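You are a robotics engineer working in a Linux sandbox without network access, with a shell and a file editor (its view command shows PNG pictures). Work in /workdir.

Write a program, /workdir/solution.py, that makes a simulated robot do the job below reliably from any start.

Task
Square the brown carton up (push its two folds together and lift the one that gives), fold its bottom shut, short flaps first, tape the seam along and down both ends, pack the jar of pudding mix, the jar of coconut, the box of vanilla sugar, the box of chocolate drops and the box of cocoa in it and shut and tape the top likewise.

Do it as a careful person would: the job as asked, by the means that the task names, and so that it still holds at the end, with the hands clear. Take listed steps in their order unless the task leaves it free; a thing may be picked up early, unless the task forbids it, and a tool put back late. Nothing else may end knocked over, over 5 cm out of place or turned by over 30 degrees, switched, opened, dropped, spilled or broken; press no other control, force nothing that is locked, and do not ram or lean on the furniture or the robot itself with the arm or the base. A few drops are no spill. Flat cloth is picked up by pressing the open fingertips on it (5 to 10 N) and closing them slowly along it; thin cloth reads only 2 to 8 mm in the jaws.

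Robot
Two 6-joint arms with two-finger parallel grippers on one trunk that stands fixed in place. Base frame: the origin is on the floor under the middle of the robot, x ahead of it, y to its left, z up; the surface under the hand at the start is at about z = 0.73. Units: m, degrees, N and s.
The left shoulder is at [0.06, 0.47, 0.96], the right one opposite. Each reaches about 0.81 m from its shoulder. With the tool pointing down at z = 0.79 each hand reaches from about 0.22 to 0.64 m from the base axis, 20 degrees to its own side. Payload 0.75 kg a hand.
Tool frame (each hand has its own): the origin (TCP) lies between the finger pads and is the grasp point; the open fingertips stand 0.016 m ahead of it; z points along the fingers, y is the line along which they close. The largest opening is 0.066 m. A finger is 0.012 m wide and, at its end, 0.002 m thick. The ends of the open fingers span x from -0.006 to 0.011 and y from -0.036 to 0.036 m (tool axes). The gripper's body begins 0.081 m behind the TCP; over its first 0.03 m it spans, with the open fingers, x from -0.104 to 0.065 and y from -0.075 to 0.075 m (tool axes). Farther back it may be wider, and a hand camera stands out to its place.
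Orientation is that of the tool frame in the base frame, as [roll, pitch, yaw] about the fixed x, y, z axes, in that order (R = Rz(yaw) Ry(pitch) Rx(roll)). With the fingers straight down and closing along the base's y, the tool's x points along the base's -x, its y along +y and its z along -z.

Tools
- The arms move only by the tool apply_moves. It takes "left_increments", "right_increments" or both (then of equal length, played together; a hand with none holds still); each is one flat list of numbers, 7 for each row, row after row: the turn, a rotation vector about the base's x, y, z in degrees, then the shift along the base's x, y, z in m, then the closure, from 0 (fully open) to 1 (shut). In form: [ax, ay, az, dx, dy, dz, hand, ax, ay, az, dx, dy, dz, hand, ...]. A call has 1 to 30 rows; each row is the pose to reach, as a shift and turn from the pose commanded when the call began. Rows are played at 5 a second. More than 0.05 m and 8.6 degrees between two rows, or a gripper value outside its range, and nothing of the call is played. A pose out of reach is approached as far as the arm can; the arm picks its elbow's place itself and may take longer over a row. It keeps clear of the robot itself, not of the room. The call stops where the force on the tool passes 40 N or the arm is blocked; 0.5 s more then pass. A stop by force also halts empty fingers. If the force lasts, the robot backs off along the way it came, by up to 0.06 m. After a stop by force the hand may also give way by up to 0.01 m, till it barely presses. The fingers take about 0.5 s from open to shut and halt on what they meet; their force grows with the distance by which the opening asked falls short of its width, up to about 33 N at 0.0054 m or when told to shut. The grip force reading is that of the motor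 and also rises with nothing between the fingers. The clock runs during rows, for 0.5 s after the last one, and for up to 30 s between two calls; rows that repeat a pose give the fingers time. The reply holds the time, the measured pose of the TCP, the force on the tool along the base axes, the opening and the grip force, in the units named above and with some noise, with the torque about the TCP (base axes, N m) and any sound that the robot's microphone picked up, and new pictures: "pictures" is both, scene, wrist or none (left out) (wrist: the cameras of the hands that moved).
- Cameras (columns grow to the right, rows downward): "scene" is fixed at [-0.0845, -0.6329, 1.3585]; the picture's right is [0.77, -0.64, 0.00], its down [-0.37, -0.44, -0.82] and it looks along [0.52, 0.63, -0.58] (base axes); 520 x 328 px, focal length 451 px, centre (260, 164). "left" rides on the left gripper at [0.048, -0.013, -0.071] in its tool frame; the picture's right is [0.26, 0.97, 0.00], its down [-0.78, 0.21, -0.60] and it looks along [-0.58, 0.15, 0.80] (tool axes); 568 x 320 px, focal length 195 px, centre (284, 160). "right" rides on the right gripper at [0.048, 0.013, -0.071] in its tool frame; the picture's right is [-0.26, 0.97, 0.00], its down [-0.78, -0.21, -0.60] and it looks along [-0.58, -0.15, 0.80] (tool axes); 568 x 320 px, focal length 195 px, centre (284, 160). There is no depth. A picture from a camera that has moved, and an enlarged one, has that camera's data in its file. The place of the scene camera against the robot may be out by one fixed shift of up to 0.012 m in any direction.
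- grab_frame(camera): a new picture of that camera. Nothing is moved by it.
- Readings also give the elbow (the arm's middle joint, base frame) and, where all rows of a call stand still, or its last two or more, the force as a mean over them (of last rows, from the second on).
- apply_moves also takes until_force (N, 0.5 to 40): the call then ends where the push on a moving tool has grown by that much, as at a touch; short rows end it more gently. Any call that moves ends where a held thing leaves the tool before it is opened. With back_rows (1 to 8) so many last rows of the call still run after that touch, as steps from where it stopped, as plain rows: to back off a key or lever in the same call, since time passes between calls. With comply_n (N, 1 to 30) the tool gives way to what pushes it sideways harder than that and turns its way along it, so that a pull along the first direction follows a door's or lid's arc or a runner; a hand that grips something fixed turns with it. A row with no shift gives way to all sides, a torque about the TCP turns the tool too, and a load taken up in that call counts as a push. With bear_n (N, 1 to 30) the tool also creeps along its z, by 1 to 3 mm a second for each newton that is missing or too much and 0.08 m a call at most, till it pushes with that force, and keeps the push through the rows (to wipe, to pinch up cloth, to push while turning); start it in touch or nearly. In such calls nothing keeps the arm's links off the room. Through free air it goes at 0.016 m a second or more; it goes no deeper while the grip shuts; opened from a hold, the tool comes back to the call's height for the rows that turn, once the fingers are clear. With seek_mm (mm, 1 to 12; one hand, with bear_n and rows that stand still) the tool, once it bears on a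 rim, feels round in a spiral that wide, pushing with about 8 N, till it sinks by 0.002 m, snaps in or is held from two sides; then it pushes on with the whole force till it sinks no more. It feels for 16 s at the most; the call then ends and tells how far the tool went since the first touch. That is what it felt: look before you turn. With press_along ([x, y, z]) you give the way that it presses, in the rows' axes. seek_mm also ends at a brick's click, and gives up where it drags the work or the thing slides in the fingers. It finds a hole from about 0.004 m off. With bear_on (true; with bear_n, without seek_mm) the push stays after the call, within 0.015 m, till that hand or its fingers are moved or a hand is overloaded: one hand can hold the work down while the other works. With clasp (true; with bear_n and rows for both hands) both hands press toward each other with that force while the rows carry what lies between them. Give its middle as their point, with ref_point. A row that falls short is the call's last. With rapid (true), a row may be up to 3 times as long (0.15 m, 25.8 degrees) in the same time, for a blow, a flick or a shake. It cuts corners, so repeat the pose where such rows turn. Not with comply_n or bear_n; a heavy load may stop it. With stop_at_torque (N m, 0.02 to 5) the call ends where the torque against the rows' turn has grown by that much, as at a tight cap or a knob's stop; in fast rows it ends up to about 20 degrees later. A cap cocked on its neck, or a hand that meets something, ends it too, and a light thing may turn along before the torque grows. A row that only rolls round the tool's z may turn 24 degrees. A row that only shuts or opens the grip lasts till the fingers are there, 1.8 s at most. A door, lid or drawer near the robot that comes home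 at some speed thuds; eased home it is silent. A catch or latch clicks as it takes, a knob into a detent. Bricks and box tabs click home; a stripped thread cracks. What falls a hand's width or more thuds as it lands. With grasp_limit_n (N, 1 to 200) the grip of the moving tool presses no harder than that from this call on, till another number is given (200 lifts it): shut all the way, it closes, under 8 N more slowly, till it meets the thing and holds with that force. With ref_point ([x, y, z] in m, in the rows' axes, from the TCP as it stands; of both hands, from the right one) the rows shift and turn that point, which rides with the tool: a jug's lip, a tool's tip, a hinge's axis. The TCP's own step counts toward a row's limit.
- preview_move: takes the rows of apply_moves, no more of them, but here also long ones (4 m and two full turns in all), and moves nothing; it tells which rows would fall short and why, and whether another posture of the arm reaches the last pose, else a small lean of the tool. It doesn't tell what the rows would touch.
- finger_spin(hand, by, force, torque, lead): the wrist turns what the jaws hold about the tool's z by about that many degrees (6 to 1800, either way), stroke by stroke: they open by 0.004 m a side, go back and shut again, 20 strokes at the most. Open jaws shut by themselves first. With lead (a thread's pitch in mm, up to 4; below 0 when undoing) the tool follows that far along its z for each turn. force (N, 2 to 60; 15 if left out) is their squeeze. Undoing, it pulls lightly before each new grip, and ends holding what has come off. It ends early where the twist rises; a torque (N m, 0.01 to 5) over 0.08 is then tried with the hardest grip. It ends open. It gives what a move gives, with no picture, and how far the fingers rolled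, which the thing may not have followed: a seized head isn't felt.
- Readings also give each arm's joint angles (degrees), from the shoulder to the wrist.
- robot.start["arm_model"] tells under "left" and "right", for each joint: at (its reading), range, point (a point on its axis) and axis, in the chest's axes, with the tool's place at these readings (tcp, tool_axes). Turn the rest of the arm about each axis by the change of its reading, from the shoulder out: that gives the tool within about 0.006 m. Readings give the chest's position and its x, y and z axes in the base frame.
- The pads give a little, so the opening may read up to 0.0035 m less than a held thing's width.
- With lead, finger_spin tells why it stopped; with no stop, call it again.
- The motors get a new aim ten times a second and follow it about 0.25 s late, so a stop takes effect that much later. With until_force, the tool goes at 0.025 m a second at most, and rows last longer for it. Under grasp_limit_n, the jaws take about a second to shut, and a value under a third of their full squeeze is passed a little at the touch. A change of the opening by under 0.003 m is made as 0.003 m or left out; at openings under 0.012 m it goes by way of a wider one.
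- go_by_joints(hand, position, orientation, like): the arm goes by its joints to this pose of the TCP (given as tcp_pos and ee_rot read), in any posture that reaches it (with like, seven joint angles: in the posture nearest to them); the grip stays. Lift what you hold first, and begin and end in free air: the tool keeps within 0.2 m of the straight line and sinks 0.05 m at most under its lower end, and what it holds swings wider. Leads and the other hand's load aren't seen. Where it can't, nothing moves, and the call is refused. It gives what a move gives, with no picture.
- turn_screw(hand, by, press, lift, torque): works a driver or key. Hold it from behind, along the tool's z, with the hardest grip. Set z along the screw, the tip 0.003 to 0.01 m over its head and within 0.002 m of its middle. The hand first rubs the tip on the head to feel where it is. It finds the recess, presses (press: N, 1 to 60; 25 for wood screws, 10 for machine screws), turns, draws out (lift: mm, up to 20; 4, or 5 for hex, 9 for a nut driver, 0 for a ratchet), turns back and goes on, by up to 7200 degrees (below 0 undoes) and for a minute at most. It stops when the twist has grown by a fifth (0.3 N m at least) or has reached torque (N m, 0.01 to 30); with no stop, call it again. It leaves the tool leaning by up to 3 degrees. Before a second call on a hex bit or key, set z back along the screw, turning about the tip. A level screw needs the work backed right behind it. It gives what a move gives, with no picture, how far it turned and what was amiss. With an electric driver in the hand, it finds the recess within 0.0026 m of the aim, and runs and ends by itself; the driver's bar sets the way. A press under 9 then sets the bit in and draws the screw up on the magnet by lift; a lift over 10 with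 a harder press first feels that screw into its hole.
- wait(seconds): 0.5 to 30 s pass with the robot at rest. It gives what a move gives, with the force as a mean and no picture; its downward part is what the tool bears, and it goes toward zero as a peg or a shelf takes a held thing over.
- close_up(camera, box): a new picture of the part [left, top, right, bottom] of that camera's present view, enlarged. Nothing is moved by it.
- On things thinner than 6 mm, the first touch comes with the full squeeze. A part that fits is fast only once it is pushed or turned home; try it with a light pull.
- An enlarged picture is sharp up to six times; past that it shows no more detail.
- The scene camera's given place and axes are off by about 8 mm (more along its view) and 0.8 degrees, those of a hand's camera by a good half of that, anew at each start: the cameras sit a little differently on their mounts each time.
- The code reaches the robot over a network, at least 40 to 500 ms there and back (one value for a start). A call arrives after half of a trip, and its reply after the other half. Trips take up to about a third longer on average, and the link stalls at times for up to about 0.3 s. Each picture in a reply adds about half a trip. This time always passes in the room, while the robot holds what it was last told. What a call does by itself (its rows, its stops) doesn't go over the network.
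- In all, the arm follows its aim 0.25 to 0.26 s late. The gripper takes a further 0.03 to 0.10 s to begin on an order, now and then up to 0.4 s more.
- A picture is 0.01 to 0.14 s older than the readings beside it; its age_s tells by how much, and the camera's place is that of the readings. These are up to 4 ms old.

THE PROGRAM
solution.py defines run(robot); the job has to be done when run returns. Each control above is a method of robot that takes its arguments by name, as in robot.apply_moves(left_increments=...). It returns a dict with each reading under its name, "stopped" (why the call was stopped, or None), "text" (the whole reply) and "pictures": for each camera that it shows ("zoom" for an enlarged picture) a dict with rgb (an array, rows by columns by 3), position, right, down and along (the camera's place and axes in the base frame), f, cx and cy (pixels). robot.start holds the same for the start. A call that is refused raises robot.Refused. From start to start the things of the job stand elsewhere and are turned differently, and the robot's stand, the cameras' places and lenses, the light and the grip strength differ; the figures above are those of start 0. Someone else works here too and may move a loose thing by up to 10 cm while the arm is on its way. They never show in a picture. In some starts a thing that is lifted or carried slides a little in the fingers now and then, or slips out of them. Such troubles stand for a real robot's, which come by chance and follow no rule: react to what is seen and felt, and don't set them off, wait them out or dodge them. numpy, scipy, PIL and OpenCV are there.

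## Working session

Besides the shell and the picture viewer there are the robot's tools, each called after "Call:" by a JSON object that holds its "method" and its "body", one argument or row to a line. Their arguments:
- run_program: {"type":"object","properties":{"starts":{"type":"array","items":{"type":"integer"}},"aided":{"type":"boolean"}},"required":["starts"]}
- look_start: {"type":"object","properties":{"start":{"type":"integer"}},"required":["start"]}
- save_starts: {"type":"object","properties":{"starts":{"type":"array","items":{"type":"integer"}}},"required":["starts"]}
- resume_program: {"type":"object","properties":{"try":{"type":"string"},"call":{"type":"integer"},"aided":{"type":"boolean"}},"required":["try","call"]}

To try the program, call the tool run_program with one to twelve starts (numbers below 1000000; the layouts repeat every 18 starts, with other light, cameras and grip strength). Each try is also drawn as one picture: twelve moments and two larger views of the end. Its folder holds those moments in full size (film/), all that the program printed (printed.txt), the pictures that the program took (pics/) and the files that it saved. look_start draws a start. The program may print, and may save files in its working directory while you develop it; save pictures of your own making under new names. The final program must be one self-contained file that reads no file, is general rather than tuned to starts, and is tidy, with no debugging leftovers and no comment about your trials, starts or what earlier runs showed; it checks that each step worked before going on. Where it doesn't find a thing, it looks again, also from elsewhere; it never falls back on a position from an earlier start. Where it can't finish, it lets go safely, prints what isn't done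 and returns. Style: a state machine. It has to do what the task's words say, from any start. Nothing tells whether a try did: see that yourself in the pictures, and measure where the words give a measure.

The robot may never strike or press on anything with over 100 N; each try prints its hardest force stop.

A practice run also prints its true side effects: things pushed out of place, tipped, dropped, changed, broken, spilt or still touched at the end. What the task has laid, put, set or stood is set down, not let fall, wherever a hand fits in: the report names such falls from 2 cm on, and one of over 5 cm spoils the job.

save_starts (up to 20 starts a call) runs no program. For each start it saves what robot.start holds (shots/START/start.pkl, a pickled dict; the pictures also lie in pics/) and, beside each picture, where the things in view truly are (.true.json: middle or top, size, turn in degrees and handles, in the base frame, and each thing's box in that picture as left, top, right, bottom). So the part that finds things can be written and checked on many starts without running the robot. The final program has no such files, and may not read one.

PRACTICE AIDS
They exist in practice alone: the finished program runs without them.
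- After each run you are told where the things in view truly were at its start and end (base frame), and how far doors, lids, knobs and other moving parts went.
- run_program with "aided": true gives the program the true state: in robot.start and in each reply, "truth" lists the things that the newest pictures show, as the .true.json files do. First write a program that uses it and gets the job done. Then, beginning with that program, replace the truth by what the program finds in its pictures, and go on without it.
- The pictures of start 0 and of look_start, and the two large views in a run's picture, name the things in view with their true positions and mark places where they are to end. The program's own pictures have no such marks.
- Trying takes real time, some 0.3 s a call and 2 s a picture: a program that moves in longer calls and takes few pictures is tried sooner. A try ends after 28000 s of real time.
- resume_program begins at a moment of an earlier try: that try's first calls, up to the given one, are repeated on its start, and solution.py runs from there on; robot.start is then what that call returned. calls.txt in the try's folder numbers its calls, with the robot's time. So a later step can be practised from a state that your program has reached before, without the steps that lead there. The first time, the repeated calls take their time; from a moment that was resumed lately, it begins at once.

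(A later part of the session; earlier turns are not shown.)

```bash
cd /workdir && cat src/d_job.py; cat src/z_run.py
```

```text
# ---------------------------------------------------------------- the job

WORK_AREA = (0.1, 0.85, -0.85, 0.75)
ATTEMPTS = 4


class Grasp(NamedTuple):
    """A way to take a thing: the hand's goal in the thing's own frame."""
    hand: str
    goal: Goal
    cost: float

    def at(self, p, R, back=0., width=None):
        axes = R @ self.goal.R
        return Goal(p + R @ self.goal.p - axes[:, 2] * back, axes, self.goal.width if width is None else width)


class Job:
    """The state machine. Each state is a method that returns the name of the next one."""

    def __init__(self, robot):
        self.rig = Rig(robot)
        self.sight = Sight(self.rig)
        self.goods, self.gun = goods(), tape_gun()
        self.carton = None
        self.holding = {}
        self.troubles = {}
        self.state = 'survey'

    def run(self):
        while self.state:
            self.step()

    def step(self):
        try:
            self.state = getattr(self, self.state)()
        except Trouble as trouble:
            print(f'{self.state}: {trouble}')
            self.count(self.state)
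            self.withdraw()

    def count(self, name, most=ATTEMPTS):
        self.troubles[name] = self.troubles.get(name, 0) + 1
        if self.troubles[name] > most:
            self.state = None

    def withdraw(self):
        """Gets both hands clear after trouble."""
        rig = self.rig
        for hand in HANDS:
            try:
                arm = rig.arm[hand]
                arm.adopt(rig.reading) if norm(rig.pose(hand)[0] - arm.p) > 0.03 else None
                if rig.room(hand, arm.q) < 0.04:
                    rig.go(rig.by(hand, -arm.R[:, 2] * 0.02), step=0.01)
                    rig.go(rig.by(hand, Z * 0.07 - arm.R[:, 2] * 0.04), step=0.015)
                rig.anchor(hand)
            except Trouble as trouble:
                print(f'withdrawing: {trouble}')

    # ------------------------------------------------------------ finding things

    def survey(self):
        """Finds everything on the table, and how far the arms and cameras are out."""
        rig, sight = self.rig, self.sight
        rig.obstacles = {'table top': standing_box(0.5, 0, 0, 0.5, 1, 0.09),
                         'leaflet': standing_box(0.8, -0.25, 0, 0.22, 0.4, 0.27),
                         'wall': standing_box(0.3, -1, 0, 1, 0.27, 1)}
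        rig.travel({LEFT: gaze(LEFT, on_table(0.45, 0.3), -10, 65, 0.4),
                    RIGHT: gaze(RIGHT, on_table(0.45, -0.42), 10, 65, 0.4)})
        views = sight.look('scene', *HANDS)
        flat = lying_carton()
        place, = Chart(views, 'brown', 0.005, (0.1, 0.75, -0.7, 0.3)).matches([np.vstack(flat)], range(-48, 49, 4))
        rim = np.array([[x, y, 0.005] for x in np.linspace(-0.125, 0.125, 4) for y in np.linspace(-0.26, 0.11, 5)
                        if abs(x) > 0.12 or abs(y + 0.075) > 0.18])
        extra = {RIGHT: [(0.5, -0.58, -10)], LEFT: [(0.52, 0.08, -45), (0.45, 0.5, 5)]}
        for hand in (RIGHT, LEFT):
            goals = sight.telling_goals(hand, placed([rim], *place[:3])[0], 6)
            for goal in goals + [gaze(hand, on_table(x, y), azimuth, 60, 0.33) for x, y, azimuth in extra[hand]]:
                rig.travel({hand: goal})
                views += sight.look(hand)
        self.carton = Carton('lying', [*sight.calibrate(views, flat, place), 2])
        self.find_things(views)
        self.choose_places()
        return 'clear'

    def find_things(self, views):
        x, y = self.carton.origin[:2]
        options = [thing.candidates(views, (0.15, 0.8, y - 0.05, 0.65), 4 if thing.colour == 'yellow' else 1)
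                   for thing in self.goods]
        apart = [fits for fits in itertools.product(*options)
                 if all(norm(a.x[:2] - b.x[:2]) > 0.04 for a, b in itertools.combinations(fits, 2))]
        if not apart:
            raise Trouble('the goods cannot be told apart')
        fits = max(apart, key=lambda fits: sum(found.quality for found in fits))
        fits += (self.gun.candidates(views, (0.15, 0.8, -0.9, y - 0.2), 3)[0],)
        for thing, found in zip(self.goods + [self.gun], fits):
            if found.quality < 0.35:
                raise Trouble(f'the {thing.name} is not to be seen')
            thing.place = found.x
        pictures = [block([-0.015, -0.2, 0], [0.015, 0.2, 0])]
        row, = Chart(views, 'brown', 0.055, (x + 0.17, 0.95, y - 0.55, y + 0.4)).matches(pictures, range(-39, 40, 3))
        leaning = Rz(row[2]) @ Ry(32)
        self.rig.obstacles = {
            'leaflet': Box(on_table(*row[:2]) + Z * 0.055 + leaning @ [0.05, 0, 0.09], leaning, np.array([0.05, 0.215, 0.16])),
            'wall': standing_box(0.3, self.gun.place[1] - 0.47, 0, 1, 0.3, 1), 'carton': self.carton.box(),
            **{thing.name: thing.box() for thing in self.goods + [self.gun]}}
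        self.bare = Chart(views, 'bare', 0, WORK_AREA)

    def choose_places(self):
        """Where the carton is opened, where it is shut and taped, and where it is packed."""
        bare, leaflet = self.bare, [self.rig.obstacles['leaflet']]
        middle = np.abs(bare.xy[:, 0, 1]) < 0.2
        self.edge = bare.xy[0, np.argmax(np.median(bare.share[middle], axis=0) > 0.6), 0]
        y = max(-0.15, self.gun.place[1] + 0.39)

        def free(x, balls):
            return x < 0.385 or box_gap(np.array(balls) + [x, y, TABLE, 0], leaflet) > 0.015

        far = np.arange(np.clip(self.edge + 0.16, 0.43, 0.47), 0.37, -0.01)
        x = next(x for x in far if free(x, [[0.125, v, 0.005, 0] for v in np.arange(-0.26, 0.12, 0.04)]))
        self.opening_place = np.array([x, y, 0])
        y = min(y, -0.13)
        far = np.arange(np.clip(self.edge + 0.135, 0.41, 0.455), 0.37, -0.01)
        x = next(x for x in far if free(x, [[0.135, 0.01, 0.01, 0], [0.17, -0.1, 0.16, 0.055]]))
        self.work_place = np.array([x, y, 150])
        x = np.clip(self.edge + 0.13, 0.37, 0.45)
        self.packing_place = np.array([x, SHOULDER[LEFT][1] - np.sqrt(0.54 ** 2 - (x - SHOULDER[LEFT][0]) ** 2), 140])

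    def viewpoint(self, hand, target, distance, other, swing=0, dips=(50, 38, 62, 28, 74)):
        """A goal in free air from which a hand's camera sees a target."""
        for more, aside, dip in itertools.product((0, 0.06, 0.12, 0.2), (0, 20, -20, 40, -40), dips):
            goal = gaze(hand, target, heading(target - SHOULDER[hand]) + swing + aside, dip, distance + more)
            q = joints_for(hand, goal.p, goal.R)
            if easy(q) and q[2] > 40 and self.rig.room(hand, q, other) > 0.04:
                return goal
        raise Trouble(f'the {hand} hand finds no place to look from')

    def inspect(self, spread=1):
        """Measures the carton with all three cameras, from other places if need be."""
        rig, carton, views = self.rig, self.carton, []
        for distance, swing in ((0.3, 0), (0.38, 25), (0.34, -25)):
            box, goals, other = carton.box(), {}, None
            for hand in HANDS:
                goals[hand] = self.viewpoint(hand, box.centre, distance + box.half[2] / 2, other, swing)
                other = rig.arm[hand].balls(joints_for(hand, *goals[hand][:2]), OPEN)
            rig.travel(goals)
            views += self.sight.look('scene', *HANDS)
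            if carton.measure(views, spread):
                rig.obstacles['carton'] = carton.box()
                return carton
        raise Trouble('the carton cannot be made out')

    def sees(self, thing, views, reach=0.16):
        """Looks for a thing where it was, then round about."""
        found = fit_shape(views, lambda: thing.marks, thing.place, [0.008, 0.008, 8], thing.colour, [12, 7, 4, 3])
        if found.quality < 0.6:
            others = [other.place[:2] for other in self.goods if other is not thing and other.place is not None]
            fits = [each for each in thing.candidates(views, around(thing.place, reach + thing.size[0] / 2), 3)
                    if all(norm(each.x[:2] - place) > 0.035 for place in others)]
            found = max(fits + [found], key=lambda each: each.quality)
        if found.quality > 0.5:
            thing.place = found.x
            self.rig.obstacles[thing.name] = thing.box()
        return found.quality > 0.5

    def search(self, thing, hand):
        """Looks for a thing from farther off and from other sides."""
        rig, views = self.rig, self.sight.look('scene')
        for swing in (0, 35, -35):
            other = rig.arm[OTHER[hand]].balls(rig.arm[OTHER[hand]].q)
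            rig.travel({hand: self.viewpoint(hand, on_table(*thing.place[:2]), 0.3, other, swing, (65, 50, 40))})
            views += self.sight.look(hand)
            if len(views) > 2 and self.sees(thing, views, 0.25):
                return
        raise Trouble(f'the {thing.name} is not to be seen')

    # ------------------------------------------------------------ handling the goods

    def grasps(self, thing, hand, leans=(0, 12, -12, 25, -25, 38, -38, 50, -50), skews=(0, 12, -12, 24, -24)):
        """The ways in which a hand can take one of the goods, the best first."""
        length, width, height = thing.size
        is_round, found = len(thing.yaws) == 1, []
        lines = [(a, 0) for a in range(0, 360, 20)] if is_round else list(itertools.product((0, 180), skews))
        middle, origin = Z * (height - (0.02 if height < 0.05 else 0.024)), on_table(*thing.place[:2])
        for (line, skew), lean in itertools.product(lines, leans):
            R = Rz(line) @ Ry(lean) @ DOWN
            grasp = Grasp(hand, tips(middle + R[:, 2] * abs(lean) / 6000, R, min(OPEN, width + 0.022 + abs(skew) / 2000)), 0)
            axes = Rz(thing.place[2] + skew)
            path = [grasp.at(origin, axes, back) for back in (0.07, 0.03, 0)]
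            room, spare = self.rig.rate(hand, path + [shifted(path[-1], Z * 0.07)], ignore=[thing.name])
            if room > 0.002 and spare > 8:
                q = joints_for(hand, *path[-1][:2])
                cost = (abs(lean) + abs(skew) * 1.5 + abs(q[5]) / 8 + abs(q[3]) / 4 + max(0, 25 - spare) * 2
                        + max(0, 0.014 - room) * 4000 + max(0, 20 - q[4]))
                found.append((grasp._replace(cost=cost), skew))
        return sorted(found, key=lambda each: each[0].cost)

    def pick(self, thing, choose):
        """Takes a thing by the grasp that choose() gives, after a last look from just over it."""
        rig = self.rig
        for _ in range(4):
            grasp, skew = choose()
            hand, was = grasp.hand, thing.place
            rig.travel({hand: grasp.at(on_table(*was[:2]), Rz(was[2] + skew), 0.07, OPEN)}, settle=1)
            if not self.sees(thing, self.sight.look(hand)):
                self.search(thing, hand)
            elif norm(thing.place[:2] - was[:2]) < 0.012 and (len(thing.yaws) == 1 or abs(thing.place[2] - was[2]) < 10):
                break
        else:
            raise Trouble(f'the {thing.name} does not stay where it is')
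        yaw = was[2] if len(thing.yaws) == 1 else thing.place[2]
        origin, axes = on_table(*thing.place[:2]), Rz(yaw + skew)
        rig.go({hand: grasp.at(origin, axes, 0.035)}, step=0.015, settle=1)
        rig.go({hand: grasp.at(origin, axes)}, step=0.012)
        p, R = rig.pose(hand)
        if norm(p - rig.arm[hand].p) > 0.012 or abs(rig.grip(hand, 0) - thing.size[1]) > 0.008:
            rig.grip(hand, OPEN)
            raise Trouble(f'the {thing.name} is not in the fingers')
        del rig.obstacles[thing.name]
        balls = [[x * (thing.size[0] / 2 - 0.018), y * (thing.size[1] / 2 - 0.018), z, 0.02]
                 for x in (-1, 1) for y in (-1, 1) for z in (0.02, thing.size[2] - 0.02)]
        rig.arm[hand].load = moved(np.array(balls), -grasp.goal.p @ grasp.goal.R, grasp.goal.R.T)
        self.holding[hand] = thing
        rig.go(rig.by(hand, Z * 0.07), step=0.015)
        self.check_hold(hand)
        return grasp

    def check_hold(self, hand):
        if self.rig.opening(hand) < 0.015:
            raise Trouble(f'the {self.holding[hand].name} has slipped from the fingers')

    def let_go(self, hand, width):
        self.rig.grip(hand, width)
        self.rig.arm[hand].load = np.zeros((0, 4))
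        return self.holding.pop(hand)

    def in_the_way(self, thing):
        x, y = thing.place[:2]
        return y < self.packing_place[1] + 0.23 or norm(thing.place[:2] - SHOULDER[LEFT][:2]) > 0.56

    def free_spots(self, thing, hand):
        """Bare spots for a thing: out of the way, or, from the right hand, within the left one's reach."""
        others = [box for name, box in self.rig.obstacles.items() if name != thing.name]
        spots = []
        for x, y in itertools.product(np.arange(self.edge + 0.05, 0.6, 0.02), np.arange(-0.1, 0.68, 0.02)):
            reach = norm([x, y] - SHOULDER[LEFT][:2])
            suits = (0.27 < reach < 0.52 and y > self.packing_place[1] + 0.26) if hand == LEFT else (
                reach < 0.64 and norm([x, y] - SHOULDER[RIGHT][:2]) < 0.66)
            if suits:
                gap = box_gap(np.array([[x, y, TABLE + 0.01, 0.04]]), others)
                if gap > 0.01 and (hand == RIGHT or self.bare.around(x, y, 0.045).mean() > 0.8):
                    spots.append((y * 0.3 + abs(reach - 0.42) * 0.5 + max(0, 0.045 - gap) * 8, x, y))
        return [spot[1:] for spot in sorted(spots)]

    def clear(self):
        """Puts one of the goods aside that stand where the carton is to be worked on."""
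        rig = self.rig
        waiting = [thing for thing in self.goods if thing.place is not None and self.in_the_way(thing)]
        if not waiting:
            return 'position'
        waiting.sort(key=lambda thing: norm(thing.place[:2] - SHOULDER[LEFT][:2]))
        thing, hand = next(((thing, hand) for hand in HANDS for thing in waiting if self.grasps(thing, hand)), (None,) * 2)
        if thing is None:
            raise Trouble(f'no hand can take the {waiting[0].name}')
        self.stand_by(OTHER[hand])
        grasp = self.pick(thing, lambda: first(self.grasps(thing, hand), f'the {thing.name} cannot be grasped'))
        held_yaw = heading(rig.arm[hand].R @ grasp.goal.R.T @ X)
        for (x, y), more in itertools.product(self.free_spots(thing, hand), (0, 30, -30, 60, -60)):
            yaw = held_yaw + heading([x, y] - SHOULDER[hand][:2]) - heading(rig.arm[hand].p - SHOULDER[hand]) + more
            down = grasp.at(on_table(x, y), Rz(yaw), width=0)
            away = grasp.at(on_table(x, y), Rz(yaw), 0.07)
            room, spare = rig.rate(hand, [shifted(down, Z * 0.06), shifted(down, Z * 0.015)._replace(width=OPEN), away])
            if room > 0.012 and spare > 12:
                break
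        else:
            raise Trouble(f'there is no room for the {thing.name}')
        rig.travel({hand: shifted(down, Z * 0.06)}, settle=1)
        self.check_hold(hand)
        rig.go({hand: shifted(down, Z * 0.01)}, step=0.015)
        rig.go({hand: shifted(down, -Z * 0.002)}, step=0.006)
        thing.place = np.array([x, y, yaw])
        self.let_go(hand, grasp.goal.width)
        rig.obstacles[thing.name] = thing.box()
        rig.go({hand: away}, step=0.02)
        return 'clear'

    def stand_by(self, hand):
        """Takes a hand back to its own side."""
        p = SHOULDER[hand] + [0.28, 0.03 * MIRROR[hand], 0.03]
        if norm(self.rig.arm[hand].p - p) > 0.16:
            self.rig.travel({hand: Goal(p, tool(0, 80))})

    # ------------------------------------------------------------ squaring the carton up

    def position(self):
        """Slides the flat carton, under two fingertips, to where both hands have room."""
        rig, carton = self.rig, self.inspect()
        error = self.opening_place - carton.numbers[:3]
        if norm(error[:2]) < 0.015 and abs(error[2]) < 5:
            return 'pry'
        self.count('slide')
        self.stand_by(LEFT)

        def press(part, height, force=0):
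            x, y, yaw = carton.numbers[:3] + error * [min(1, part * 1.3), min(1, part * 1.3), part]
            return {RIGHT: tips(on_table(x, y) + Rz(yaw) @ [0, -0.09, height], Rz(yaw) @ DOWN, OPEN, -Z * force)}

        rig.travel(press(0, 0.04), settle=1)
        rig.go(press(0, 0.012), press(0, 0.005, 7), step=0.008)
        rig.go(*[press(part, 0.005, 7) for part in (0.25, 0.5, 0.75, 1)], step=0.012, spin=3)
        rig.go(press(1, 0.02), press(1, 0.07))
        carton.numbers[:3] = self.opening_place
        rig.obstacles['carton'] = carton.box()
        return 'position'

    def pry(self):
        """One fingertip pins the lower layer at the left fold; another lifts the right fold."""
        rig, carton = self.rig, self.carton
        at, (u, v, _) = carton.at, carton.axes.T
        pinning, lifting = frame(u * 0.5 - v * 0.26 - Z * 0.83, u), frame(v * cos(52) - Z * sin(52), v)

        def pin(x, z):
            return {LEFT: tips(at(x, 0.02, z), pinning)}

        def lift(angle, under=0.018):
            return {RIGHT: tips(at(-0.11, -0.11 - WIDTH * cos(angle) + under, WIDTH * sin(angle) - 0.008), lifting)}

        def low(y, z):
            return {RIGHT: tips(at(-0.112, y, z), lifting)}

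        rig.travel({**pin(-0.14, 0.05), **low(-0.277, 0.05)})
        rig.go({**pin(-0.14, 0.012), **low(-0.277, 0.012)}, settle=1)
        rig.go({**pin(-0.14, -0.005), **low(-0.277, -0.003)}, step=0.005)
        table = rig.tip(LEFT)[2] - TABLE
        note('touch', table, rig.tip(RIGHT)[2] - TABLE)
        rig.go(pin(-0.137, table + 0.011), pin(-0.134, table + 0.0065), step=0.004, settle=2)
        note('over', rig.tip(LEFT)[2] - TABLE - table)
        rig.go(pin(-0.12, table + 0.0065), step=0.004)
        note('push', (rig.tip(LEFT) - carton.origin) @ carton.axes - Z * table)
        rig.go(pin(-0.122, table - 0.01), step=0.004)
        note('pin', (rig.tip(LEFT) - carton.origin) @ carton.axes - Z * table)
        rig.go(low(-0.25, 0), step=0.005)
        rig.go(*map(lift, (10, 20, 30, 40, 50)), step=0.006)
        note('lifted')
        rig.wait(2)
        rig.go(lift(40, 0.01), lift(30, 0), lift(22, -0.025), low(-0.29, 0.11), step=0.01)
        rig.go(pin(-0.14, 0.012), pin(-0.16, 0.07), step=0.012)
        carton.numbers[3] = 17
        rig.obstacles['carton'] = carton.box()
        return 'judge_opening'

    def judge_opening(self):
        opened = self.inspect(15).numbers[3]
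        following = 'position' if opened < 9 else 'squeeze' if opened < 50 else 'overbend' if opened < 86 else 'stand'
        self.count('to ' + following)
        return following if self.state else None

    def astride(self, angle, inward=0., lower=0.):
        """The right hand's goal with its open fingers astride the carton's upper right fold."""
        carton = self.carton
        y = -0.11 - WIDTH * cos(angle) - CARD * sin(angle) + 0.02 / np.tan(np.radians(max(angle, 72)))
        v = carton.axes[:, 1]
        return {RIGHT: finger(carton.at(0, y + inward, WIDTH * sin(angle) - 0.013 - lower), frame(v * cos(72) - Z * sin(72), v))}

    def squeeze(self):
        """Pushes the two folds together until the walls stand up."""
        rig, carton = self.rig, self.carton
        opened, v = carton.numbers[3], carton.axes[:, 1]

        def stop(y, z):
            return {LEFT: tips(carton.at(0, y, z), frame(-v * cos(52) - Z * sin(52), v))}

        def both(angle):
            return {**stop(0.111, -0.003), **self.astride(angle, np.interp(angle, [15, 30, 90], [0.005, 0.012, 0.006]),
                                                          np.interp(angle, [60, 90], [0, 0.012]))}

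        rig.travel({**stop(0.13, 0.06), **self.astride(opened, -0.022, -0.06)}, settle=1)
        rig.go({**stop(0.125, 0.002), **self.astride(opened, -0.022)}, step=0.015)
        rig.go(both(opened), step=0.006)
        rig.go(*map(both, np.arange(opened + 3, 91, 3)))
        note('squeezed')
        rig.wait(3)
        rig.go(*map(both, (84, 78, 72)), {**stop(0.17, 0.09), **self.astride(66, -0.015, -0.03)})
        rig.go(self.astride(60, -0.04, -0.08))
        carton.numbers[3] = 55
        rig.obstacles['carton'] = carton.box()
        return 'judge_opening'

    def overbend(self):
        """Bends the folds well past square and holds them there, since they spring back."""
        rig, opened = self.rig, self.carton.numbers[3]
        self.stand_by(LEFT)
        rig.travel(self.astride(opened - 4, 0, -0.05), settle=1)
        rig.go(self.astride(opened - 4, 0, -0.01), self.astride(opened - 2), self.astride(opened, 0, 0.012),
               *[self.astride(angle, 0, 0.014) for angle in np.arange(opened + 2, 136, 3)], step=0.008)
        note('bent')
        rig.wait(22)
        rig.go(*[self.astride(angle, 0, 0.005) for angle in range(135, 85, -4)], self.astride(80, 0, -0.01),
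               self.astride(78, 0, -0.05))
        self.carton.numbers[3] = 91
        rig.obstacles['carton'] = self.carton.box()
        return 'judge_opening'

    def stand(self):
        """Takes the carton by its upper bottom flap and stands it bottom up at the work place."""
        rig, carton = self.rig, self.carton
        self.stand_by(LEFT)
        grip = np.array([-0.088, -WIDTH * cos(carton.numbers[3]), 0.1555])
        middle = np.array([0, grip[1] / 2, 0.0785])

        def carry(R, tilt, part, yaw, width=0., back=0., lift=0.012):
            axes = Rz(carton.yaw + (yaw - carton.yaw) * part) @ Ry(tilt)
            start = carton.at(*middle)
            centre = start + (on_table(*self.work_place[:2]) - start) * min(1, tilt / 90)
            centre[2] = TABLE + 0.1255 * sin(tilt) + 0.0785 * cos(tilt) + lift
            return tips(centre + axes @ (grip - middle - R[:, 2] * back), axes @ R, width)

        plans = []
        for azimuth, side, yaw in itertools.product((0, 15, 30, -15), (-Z, Z), self.work_place[2] - np.array([90, 270])):
            R = frame(Rz(azimuth) @ X, side)
            reach = [carry(R, 0, 0, yaw, 0.04, back, lift) for back, lift in ((0.055, 0.03), (0.055, 0), (0, 0))]
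            swing = [carry(R, tilt, 0, yaw) for tilt in range(5, 91, 5)]
            swing += [carry(R, 90, part, yaw) for part in np.linspace(0.1, 1, 10)]
            away = carry(R, 90, 1, yaw, 0.035, 0.055, 0)
            room, spare = rig.rate(RIGHT, reach + swing + [away], ignore=['carton'])
            plans.append((min(room, 0.02) * 1000 + min(spare, 25) - abs(azimuth) / 10, reach, swing, away))
        merit, reach, swing, away = max(plans, key=lambda plan: plan[0])
        note('merits', np.round([plan[0] for plan in plans]))
        rig.travel({RIGHT: reach[0]})
        rig.go({RIGHT: reach[1]}, settle=1)
        rig.go({RIGHT: reach[2]}, step=0.015, settle=1)
        note('pinch', rig.grip(RIGHT, 0))
        rig.go(*[{RIGHT: goal} for goal in swing])
        note('hanging')
        rig.go(rig.by(RIGHT, -Z * 0.014), step=0.005)
        rig.grip(RIGHT, 0.035)
        rig.go({RIGHT: away}, step=0.015)
        self.carton = Carton('bottom up', [*self.work_place, 0, 0, 0, 0, 0])
        rig.obstacles['carton'] = self.carton.box()
        return 'fold_shorts'

    def fold_shorts(self):
        self.inspect([3, 5, 5, 5, 5])
        return None


def first(options, complaint):
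    if not options:
        raise Trouble(complaint)
    return options[0]
def run(robot):
    Job(robot).run()
```

```bash
cd /workdir && cat build.py dev.py hooks.py fake.py t18.py off.py lg.sh
```

```text
import glob,sys
src='\n\n'.join(open(f).read() for f in sorted(glob.glob('/workdir/src/*.py')))
if len(sys.argv)>1 and sys.argv[1]=='final': open('/workdir/solution.py','w').write(src)
else:
    dev=open('/workdir/dev.py').read().replace("exec(open('/workdir/hooks.py').read())",open('/workdir/hooks.py').read())
    open('/workdir/solution.py','w').write(src+'\nSTOP_AT=%r\n'%(sys.argv[1] if len(sys.argv)>1 else None)+dev)
compile(open('/workdir/solution.py').read(),'solution.py','exec')
# ================= development hooks
import os, pickle, sys, time, types
np.set_printoptions(precision=3, suppress=True, linewidth=200)
_m = types.ModuleType('solmod'); sys.modules['solmod'] = _m
for _k, _v in list(globals().items()):
    if isinstance(_v, type) and _v.__module__ == Job.__module__: _v.__module__ = 'solmod'; setattr(_m, _k, _v)
class Spy:
    def __init__(s, robot): s.r = robot; s.n = 0; s.start = robot.start; s.Refused = robot.Refused; s.truth = {}; s.last = robot.start; s.note(robot.start); s.log = []
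    def note(s, r):
        for t in r.get('truth') or []: s.truth[t['name']] = dict(t, at=s.n)
    def __getattr__(s, k):
        f = getattr(s.r, k)
        def g(**a):
            s.n += 1; r = f(**a); s.last = {**s.last, **r}; s.note(r)
            if r['stopped']: print('   STOP call', s.n, r['stopped'][:200])
            for l in r['text'].split('\n'):
                if 'as far as the arm can' in l: print('   SHORT call', s.n, l[-200:])
            return r
        return g
def key(r): return '/workdir/ck/%.1f_%.4f_%.4f.pkl' % (r['clock'], r['right_tcp_pos'][0], r['left_tcp_pos'][1])
def save(job):
    spy = job.rig.robot; job.rig.wait(0.5); job.rig.robot = None; rd = job.rig.reading; job.rig.reading = {}
    pickle.dump((job, spy.n, spy.truth), open(key(spy.last), 'wb')); job.rig.robot = spy; job.rig.reading = rd
exec(open('/workdir/hooks.py').read())
def run(robot):
    import traceback
    out = sys.stdout; sys.stdout = open('log.txt', 'w', buffering=1)
    try: run_(robot)
    except Exception: traceback.print_exc(file=sys.stdout, limit=-4)
    sys.stdout = out
def run_(robot):
    spy = Spy(robot); t0 = time.time(); f = key(robot.start)
    if robot.start['clock'] > 0 and os.path.exists(f):
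        old, spy.n, truth = pickle.load(open(f, 'rb')); spy.truth = {**truth, **spy.truth}; job = Job(spy)
        for o, n in ((old.rig, job.rig), (old, job)):
            for k, v in vars(n).items(): vars(o).setdefault(k, v)
        job = old; job.rig.robot = spy; job.rig.reading = dict(robot.start); resumed(job)
    else: job = Job(spy)
    global JOB; JOB = job
    while job.state and job.state != STOP_AT:
        save(job); s = job.state; print(f'== {s} call {spy.n} t {spy.last["clock"]:.0f} real {time.time()-t0:.0f} cpu {time.process_time():.0f}', flush=True)
        job.step(); after(job, s)
    save(job); print(f'== END {job.state} call {spy.n} t {spy.last["clock"]:.0f} real {time.time()-t0:.0f} cpu {time.process_time():.0f}')
def resumed(job): pass
def flap_truth(spy, fresh=6):
    o = {}
    for k, t in spy.truth.items():
        if 'now' in t and 'carton' in k and t['at'] > spy.n - fresh:
            w = k.split()[2:]
            if w[1] == 'wall': o['w'] = round(180 - t['now'], 1) if w[0] == 'back' else t['now']
            elif abs(t['now']) > 0.3: o[w[0][0] + w[1][0].upper()] = t['now']
    return o
def true_carton(spy, fresh=6):
    th = flap_truth(spy, 999).get('w', 2.)
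    d = np.array([0, -cos(th), sin(th)]); n = np.array([0, sin(th), cos(th)]); h = Z * CARD; V = Y * 0.11; A = []; B = []
    M = {'front': (h / 2, -Z, 0.0505), 'back': (h * 1.5 + 0.15 * d, Z, 0.0505), 'left': (h + V + 0.075 * d + 0.00175 * n, n, 0.047), 'right': (h - V + 0.075 * d - 0.00175 * n, -n, 0.047)}
    for k, t in spy.truth.items():
        if 'now' in t and 'carton' in k and t['at'] > spy.n - fresh:
            w = k.split()[2:]; c, n, e = M[w[0]]
            if w[1] == 'wall': A.append(c); B.append(t['centre']); continue
            sg = 1 if w[1] == 'top' else -1
            A += [c + sg * e * X, c + sg * (e + 0.0375 * cos(t['now'])) * X - n * 0.0375 * sin(t['now'])]; B += [t['pivot'], t['centre']]
    if len(A) < 5: return None
    A = np.array(A); B = np.array(B); G = Rotation.align_vectors(B - B.mean(0), A - A.mean(0))[0].as_matrix(); C = B.mean(0) - G @ A.mean(0)
    if abs(G[2, 0]) < 0.7: return np.r_[C[:2], heading(G[:, 0]), np.degrees(np.arccos(min(1, G[2, 2])))]
    mid = C + G @ (M['front'][0] + M['back'][0]) / 2
    return np.r_[mid[:2], (heading(G[:, 1]) - 45) % 180 + 45, np.degrees(np.arccos(min(1, abs(G[2, 0]))))]
def note(tag, *values, look=True):
    rig = JOB.rig; spy = rig.robot; s = ''
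    if look and spy.truth and not OFFLINE:
        rig.call('grab_frame', camera='scene'); t = true_carton(spy, 1); s = ' '.join(f'{k}={v}' for k, v in sorted(flap_truth(spy, 1).items())) + f' at {t}'
    mm = lambda v: (np.asarray(v) * 1000).round(1) if np.abs(v).max() < 0.3 else np.round(v, 2)
    lag = [((rig.pose(h)[0] - rig.arm[h].p) * 1000).round() for h in HANDS]
    print('  ', tag, f'#{spy.n}', *map(mm, values), '|', s, '| lag', *lag, 'F', *[round(norm(rig.reading[h + '_wrist_force'])) for h in HANDS])
OFFLINE = False
def thing_error(spy, t):
    c = [v for k, v in spy.truth.items() if t.name.split()[-1] in k]
    if not c or t.place is None: return 'unknown'
    v = min(c, key=lambda v: norm(v['centre'][:2] - t.place[:2]))
    return f"{((t.place[:2] - v['centre'][:2]) * 1000).round()} {0 if 'jar' in t.name else wrap(t.place[2] - v['yaw'], 180):.1f} tilt {v['tilt']}"
_fit = fit; LAST = []
def fit(views, model, x, spread, colour, reaches):
    f = _fit(views, model, x, spread, colour, reaches); LAST.append(f)
    if len(x) > 20: print('calibration quality', round(f.quality, 2), 'L', f.x[3:9].round(1), (f.x[9:12]*1000).round(), 'R', f.x[15:21].round(1), (f.x[21:24]*1000).round())
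    return f
def bare_views(views):
    for v in views: v.scores = {}; vars(v).pop('colours', None)
    return views
_find = Job.find_things
def find_things(job, views):
    pickle.dump((bare_views(views), job.carton, job.sight.errors, job.rig.robot.truth, job.rig.robot.log), open('survey.pkl', 'wb')); _find(job, views)
Job.find_things = find_things
_measure = Carton.measure
def measure(c, views, spread):
    LAST.clear(); was = c.numbers.copy(); good = _measure(c, views, spread); f = max(LAST, key=lambda f: f.quality); spy = JOB.rig.robot; t = true_carton(spy, 3) if spy.truth else None
    print('   measured', f'#{spy.n}', good, f'q {f.quality:.2f}/{len(LAST)}', f.x[:2], f.x[2:].round(1), 'doubt', (f.doubt[:2] * 1000).round(1), *(() if t is None else ('err', ((f.x[:3] - t[:3]) * [1000, 1000, 1]).round(1), ' '.join(f'{k}={v}' for k, v in sorted(flap_truth(spy, 3).items())))))
    pickle.dump((bare_views(views), c.rest, was, spread, f), open(f'm{spy.n}.pkl', 'wb'))
    return good
Carton.measure = measure
_sees = Job.sees
def sees(job, thing, views, reach=0.16):
    LAST.clear(); was = thing.place; good = _sees(job, thing, views, reach); spy = job.rig.robot
    print('   sees', f'#{spy.n}', thing.name, good, f'q {LAST[0].quality:.2f}/{len(LAST)} moved', ((thing.place - was) * [1000, 1000, 1]).round(), 'err', thing_error(spy, thing))
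    if len(LAST) > 1: pickle.dump((bare_views(views), thing, was), open(f's{spy.n}.pkl', 'wb'))
    return good
Job.sees = sees
_travel = Rig.travel
def travel(rig, goals, settle=0):
    _travel(rig, goals, 0)
    for h in goals: a = rig.arm[h]; rig.robot.log.append((h, a.q.copy(), rig.joints(h) - a.q, a.way.copy(), rig.reading[h + '_wrist_force']))
    for _ in range(settle): rig.settle(*goals)
Rig.travel = travel
def after(job, state):
    spy = job.rig.robot
    if state == 'survey' and spy.truth and job.state == 'clear':
        print('  ', '; '.join(f'{t.name.split()[-1]} {thing_error(spy, t)[:-7]}' for t in job.goods + [job.gun]))
        t = spy.truth.get('carton leaflet'); b = job.rig.obstacles['leaflet']
        print('   leaflet', (b.centre - b.axes @ [0.05, 0, 0.155])[:2], round(heading(b.axes[:, 0])), t and ((np.array(t['centre']) - Rz(t['yaw'] + 90)[:, 0] * 0.0965)[:2], t['yaw'] + 90), 'edge', round(job.edge, 3), job.opening_place, job.work_place, job.packing_place)
"""kinematic stand-in for the robot, to catch plain errors offline"""
import pickle,numpy as np,solution as S
from scipy.spatial.transform import Rotation
class Fake:
    class Refused(Exception): pass
    def __init__(s,start=0):
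        s.start=pickle.load(open(f'/workdir/shots/{start}/start.pkl','rb')); s.r=dict(s.start); s.cmd={h:(np.array(s.r[h+'_tcp_pos']),Rotation.from_euler('xyz',s.r[h+'_ee_rot'],degrees=True).as_matrix()) for h in S.HANDS}; s.q={h:np.delete(s.r[h+'_joint angles'],2) for h in S.HANDS}
    def apply_moves(s,pictures=None,**a):
        for h in S.HANDS:
            if h+'_increments' not in a: continue
            rows=np.reshape(a[h+'_increments'],(-1,7)); p0,R0=s.cmd[h]
            for w in rows: p,R=p0+w[3:6],S.turn(w[:3])@R0; s.q[h]=S.follow(h,p,R,s.q[h])
            s.cmd[h]=p,R; s.r.update({h+'_tcp_pos':p,h+'_ee_rot':Rotation.from_matrix(R).as_euler('xyz',degrees=True),h+'_joint angles':np.insert(s.q[h],2,0),h+'_opening':(1-w[6])*0.066})
        s.r['clock']+=len(rows)/5+0.8; return dict(s.r)
    def wait(s,seconds): s.r['clock']+=seconds; return dict(s.r)
    def grab_frame(s,camera):
        pic=dict(s.start['pictures'][camera])
        if camera!='scene': p,A=S.lens_pose(camera,s.q[camera],np.zeros(12)); pic.update(position=p,right=A[0],down=A[1],along=A[2])
        s.r['clock']+=0.4; return dict(s.r,pictures={camera:pic})
from fake import *
import time,sys
S.OFFLINE=True
views,c,err,truth,log=pickle.load(open('runs/067_start7/survey.pkl','rb'))
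f=Fake(7); j=S.JOB=S.Job(S.Spy(f)); j.rig.robot.truth=truth; j.carton=S.Carton('lying',[*c,2]); t=time.time()
S._find(j,views); j.choose_places(); j.state='clear'; S.after(j,'survey'); print(time.time()-t)
S.Job.sees=lambda *a:True; S.Carton.measure=lambda *a:True; S.Job.check_hold=lambda *a:None
g=S.Rig.grip; S.Rig.grip=lambda r,h,w:g(r,h,w)*0+0.047
while j.state: s=j.state; t=time.time(); j.step(); print(s,round(f.r['clock']),round(time.time()-t,1),[t.place.round(2) for t in j.goods] if s=='clear' else '')
import pickle,glob,numpy as np,cv2,solution as S
from solution import *
from PIL import Image
def draw(view,parts,pose=None,gain=1.2,colour=None):
    im=np.clip(view.rgb*gain,0,255).astype(np.uint8); im[view.blind>0]=im[view.blind>0]//2+np.uint8([0,0,60])
    if colour: im[...,1]=np.maximum(im[...,1],(view.score(colour)*200).astype(np.uint8))
    for p in parts:
        uv,d=view.project(p,pose)
        if d.min()>0.02: cv2.polylines(im,[np.round(cv2.convexHull(uv.astype(np.float32))*16).astype(np.int32)],True,(0,255,255),1,cv2.LINE_AA,4)
    return cv2.resize(im,(568,320))
def sheet(ims,cols=3,f='view/m.png',scale=1):
    ims=list(ims); ims+=[ims[0]*0]*(-len(ims)%cols); M=np.vstack([np.hstack(ims[i:i+cols]) for i in range(0,len(ims),cols)])
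    Image.fromarray(cv2.resize(M,None,fx=scale,fy=scale,interpolation=cv2.INTER_AREA)).save(f)
# lg.sh [lines] [width] [run]
n=${3:-$(ls -d /workdir/runs/* | tail -1 | sed 's/.*runs.//; s/_.*//')}
for d in /workdir/runs/${n}_*; do echo "### $(basename $d)"; cut -c1-${2:-200} $d/log.txt | tail -${1:-40}; done
```

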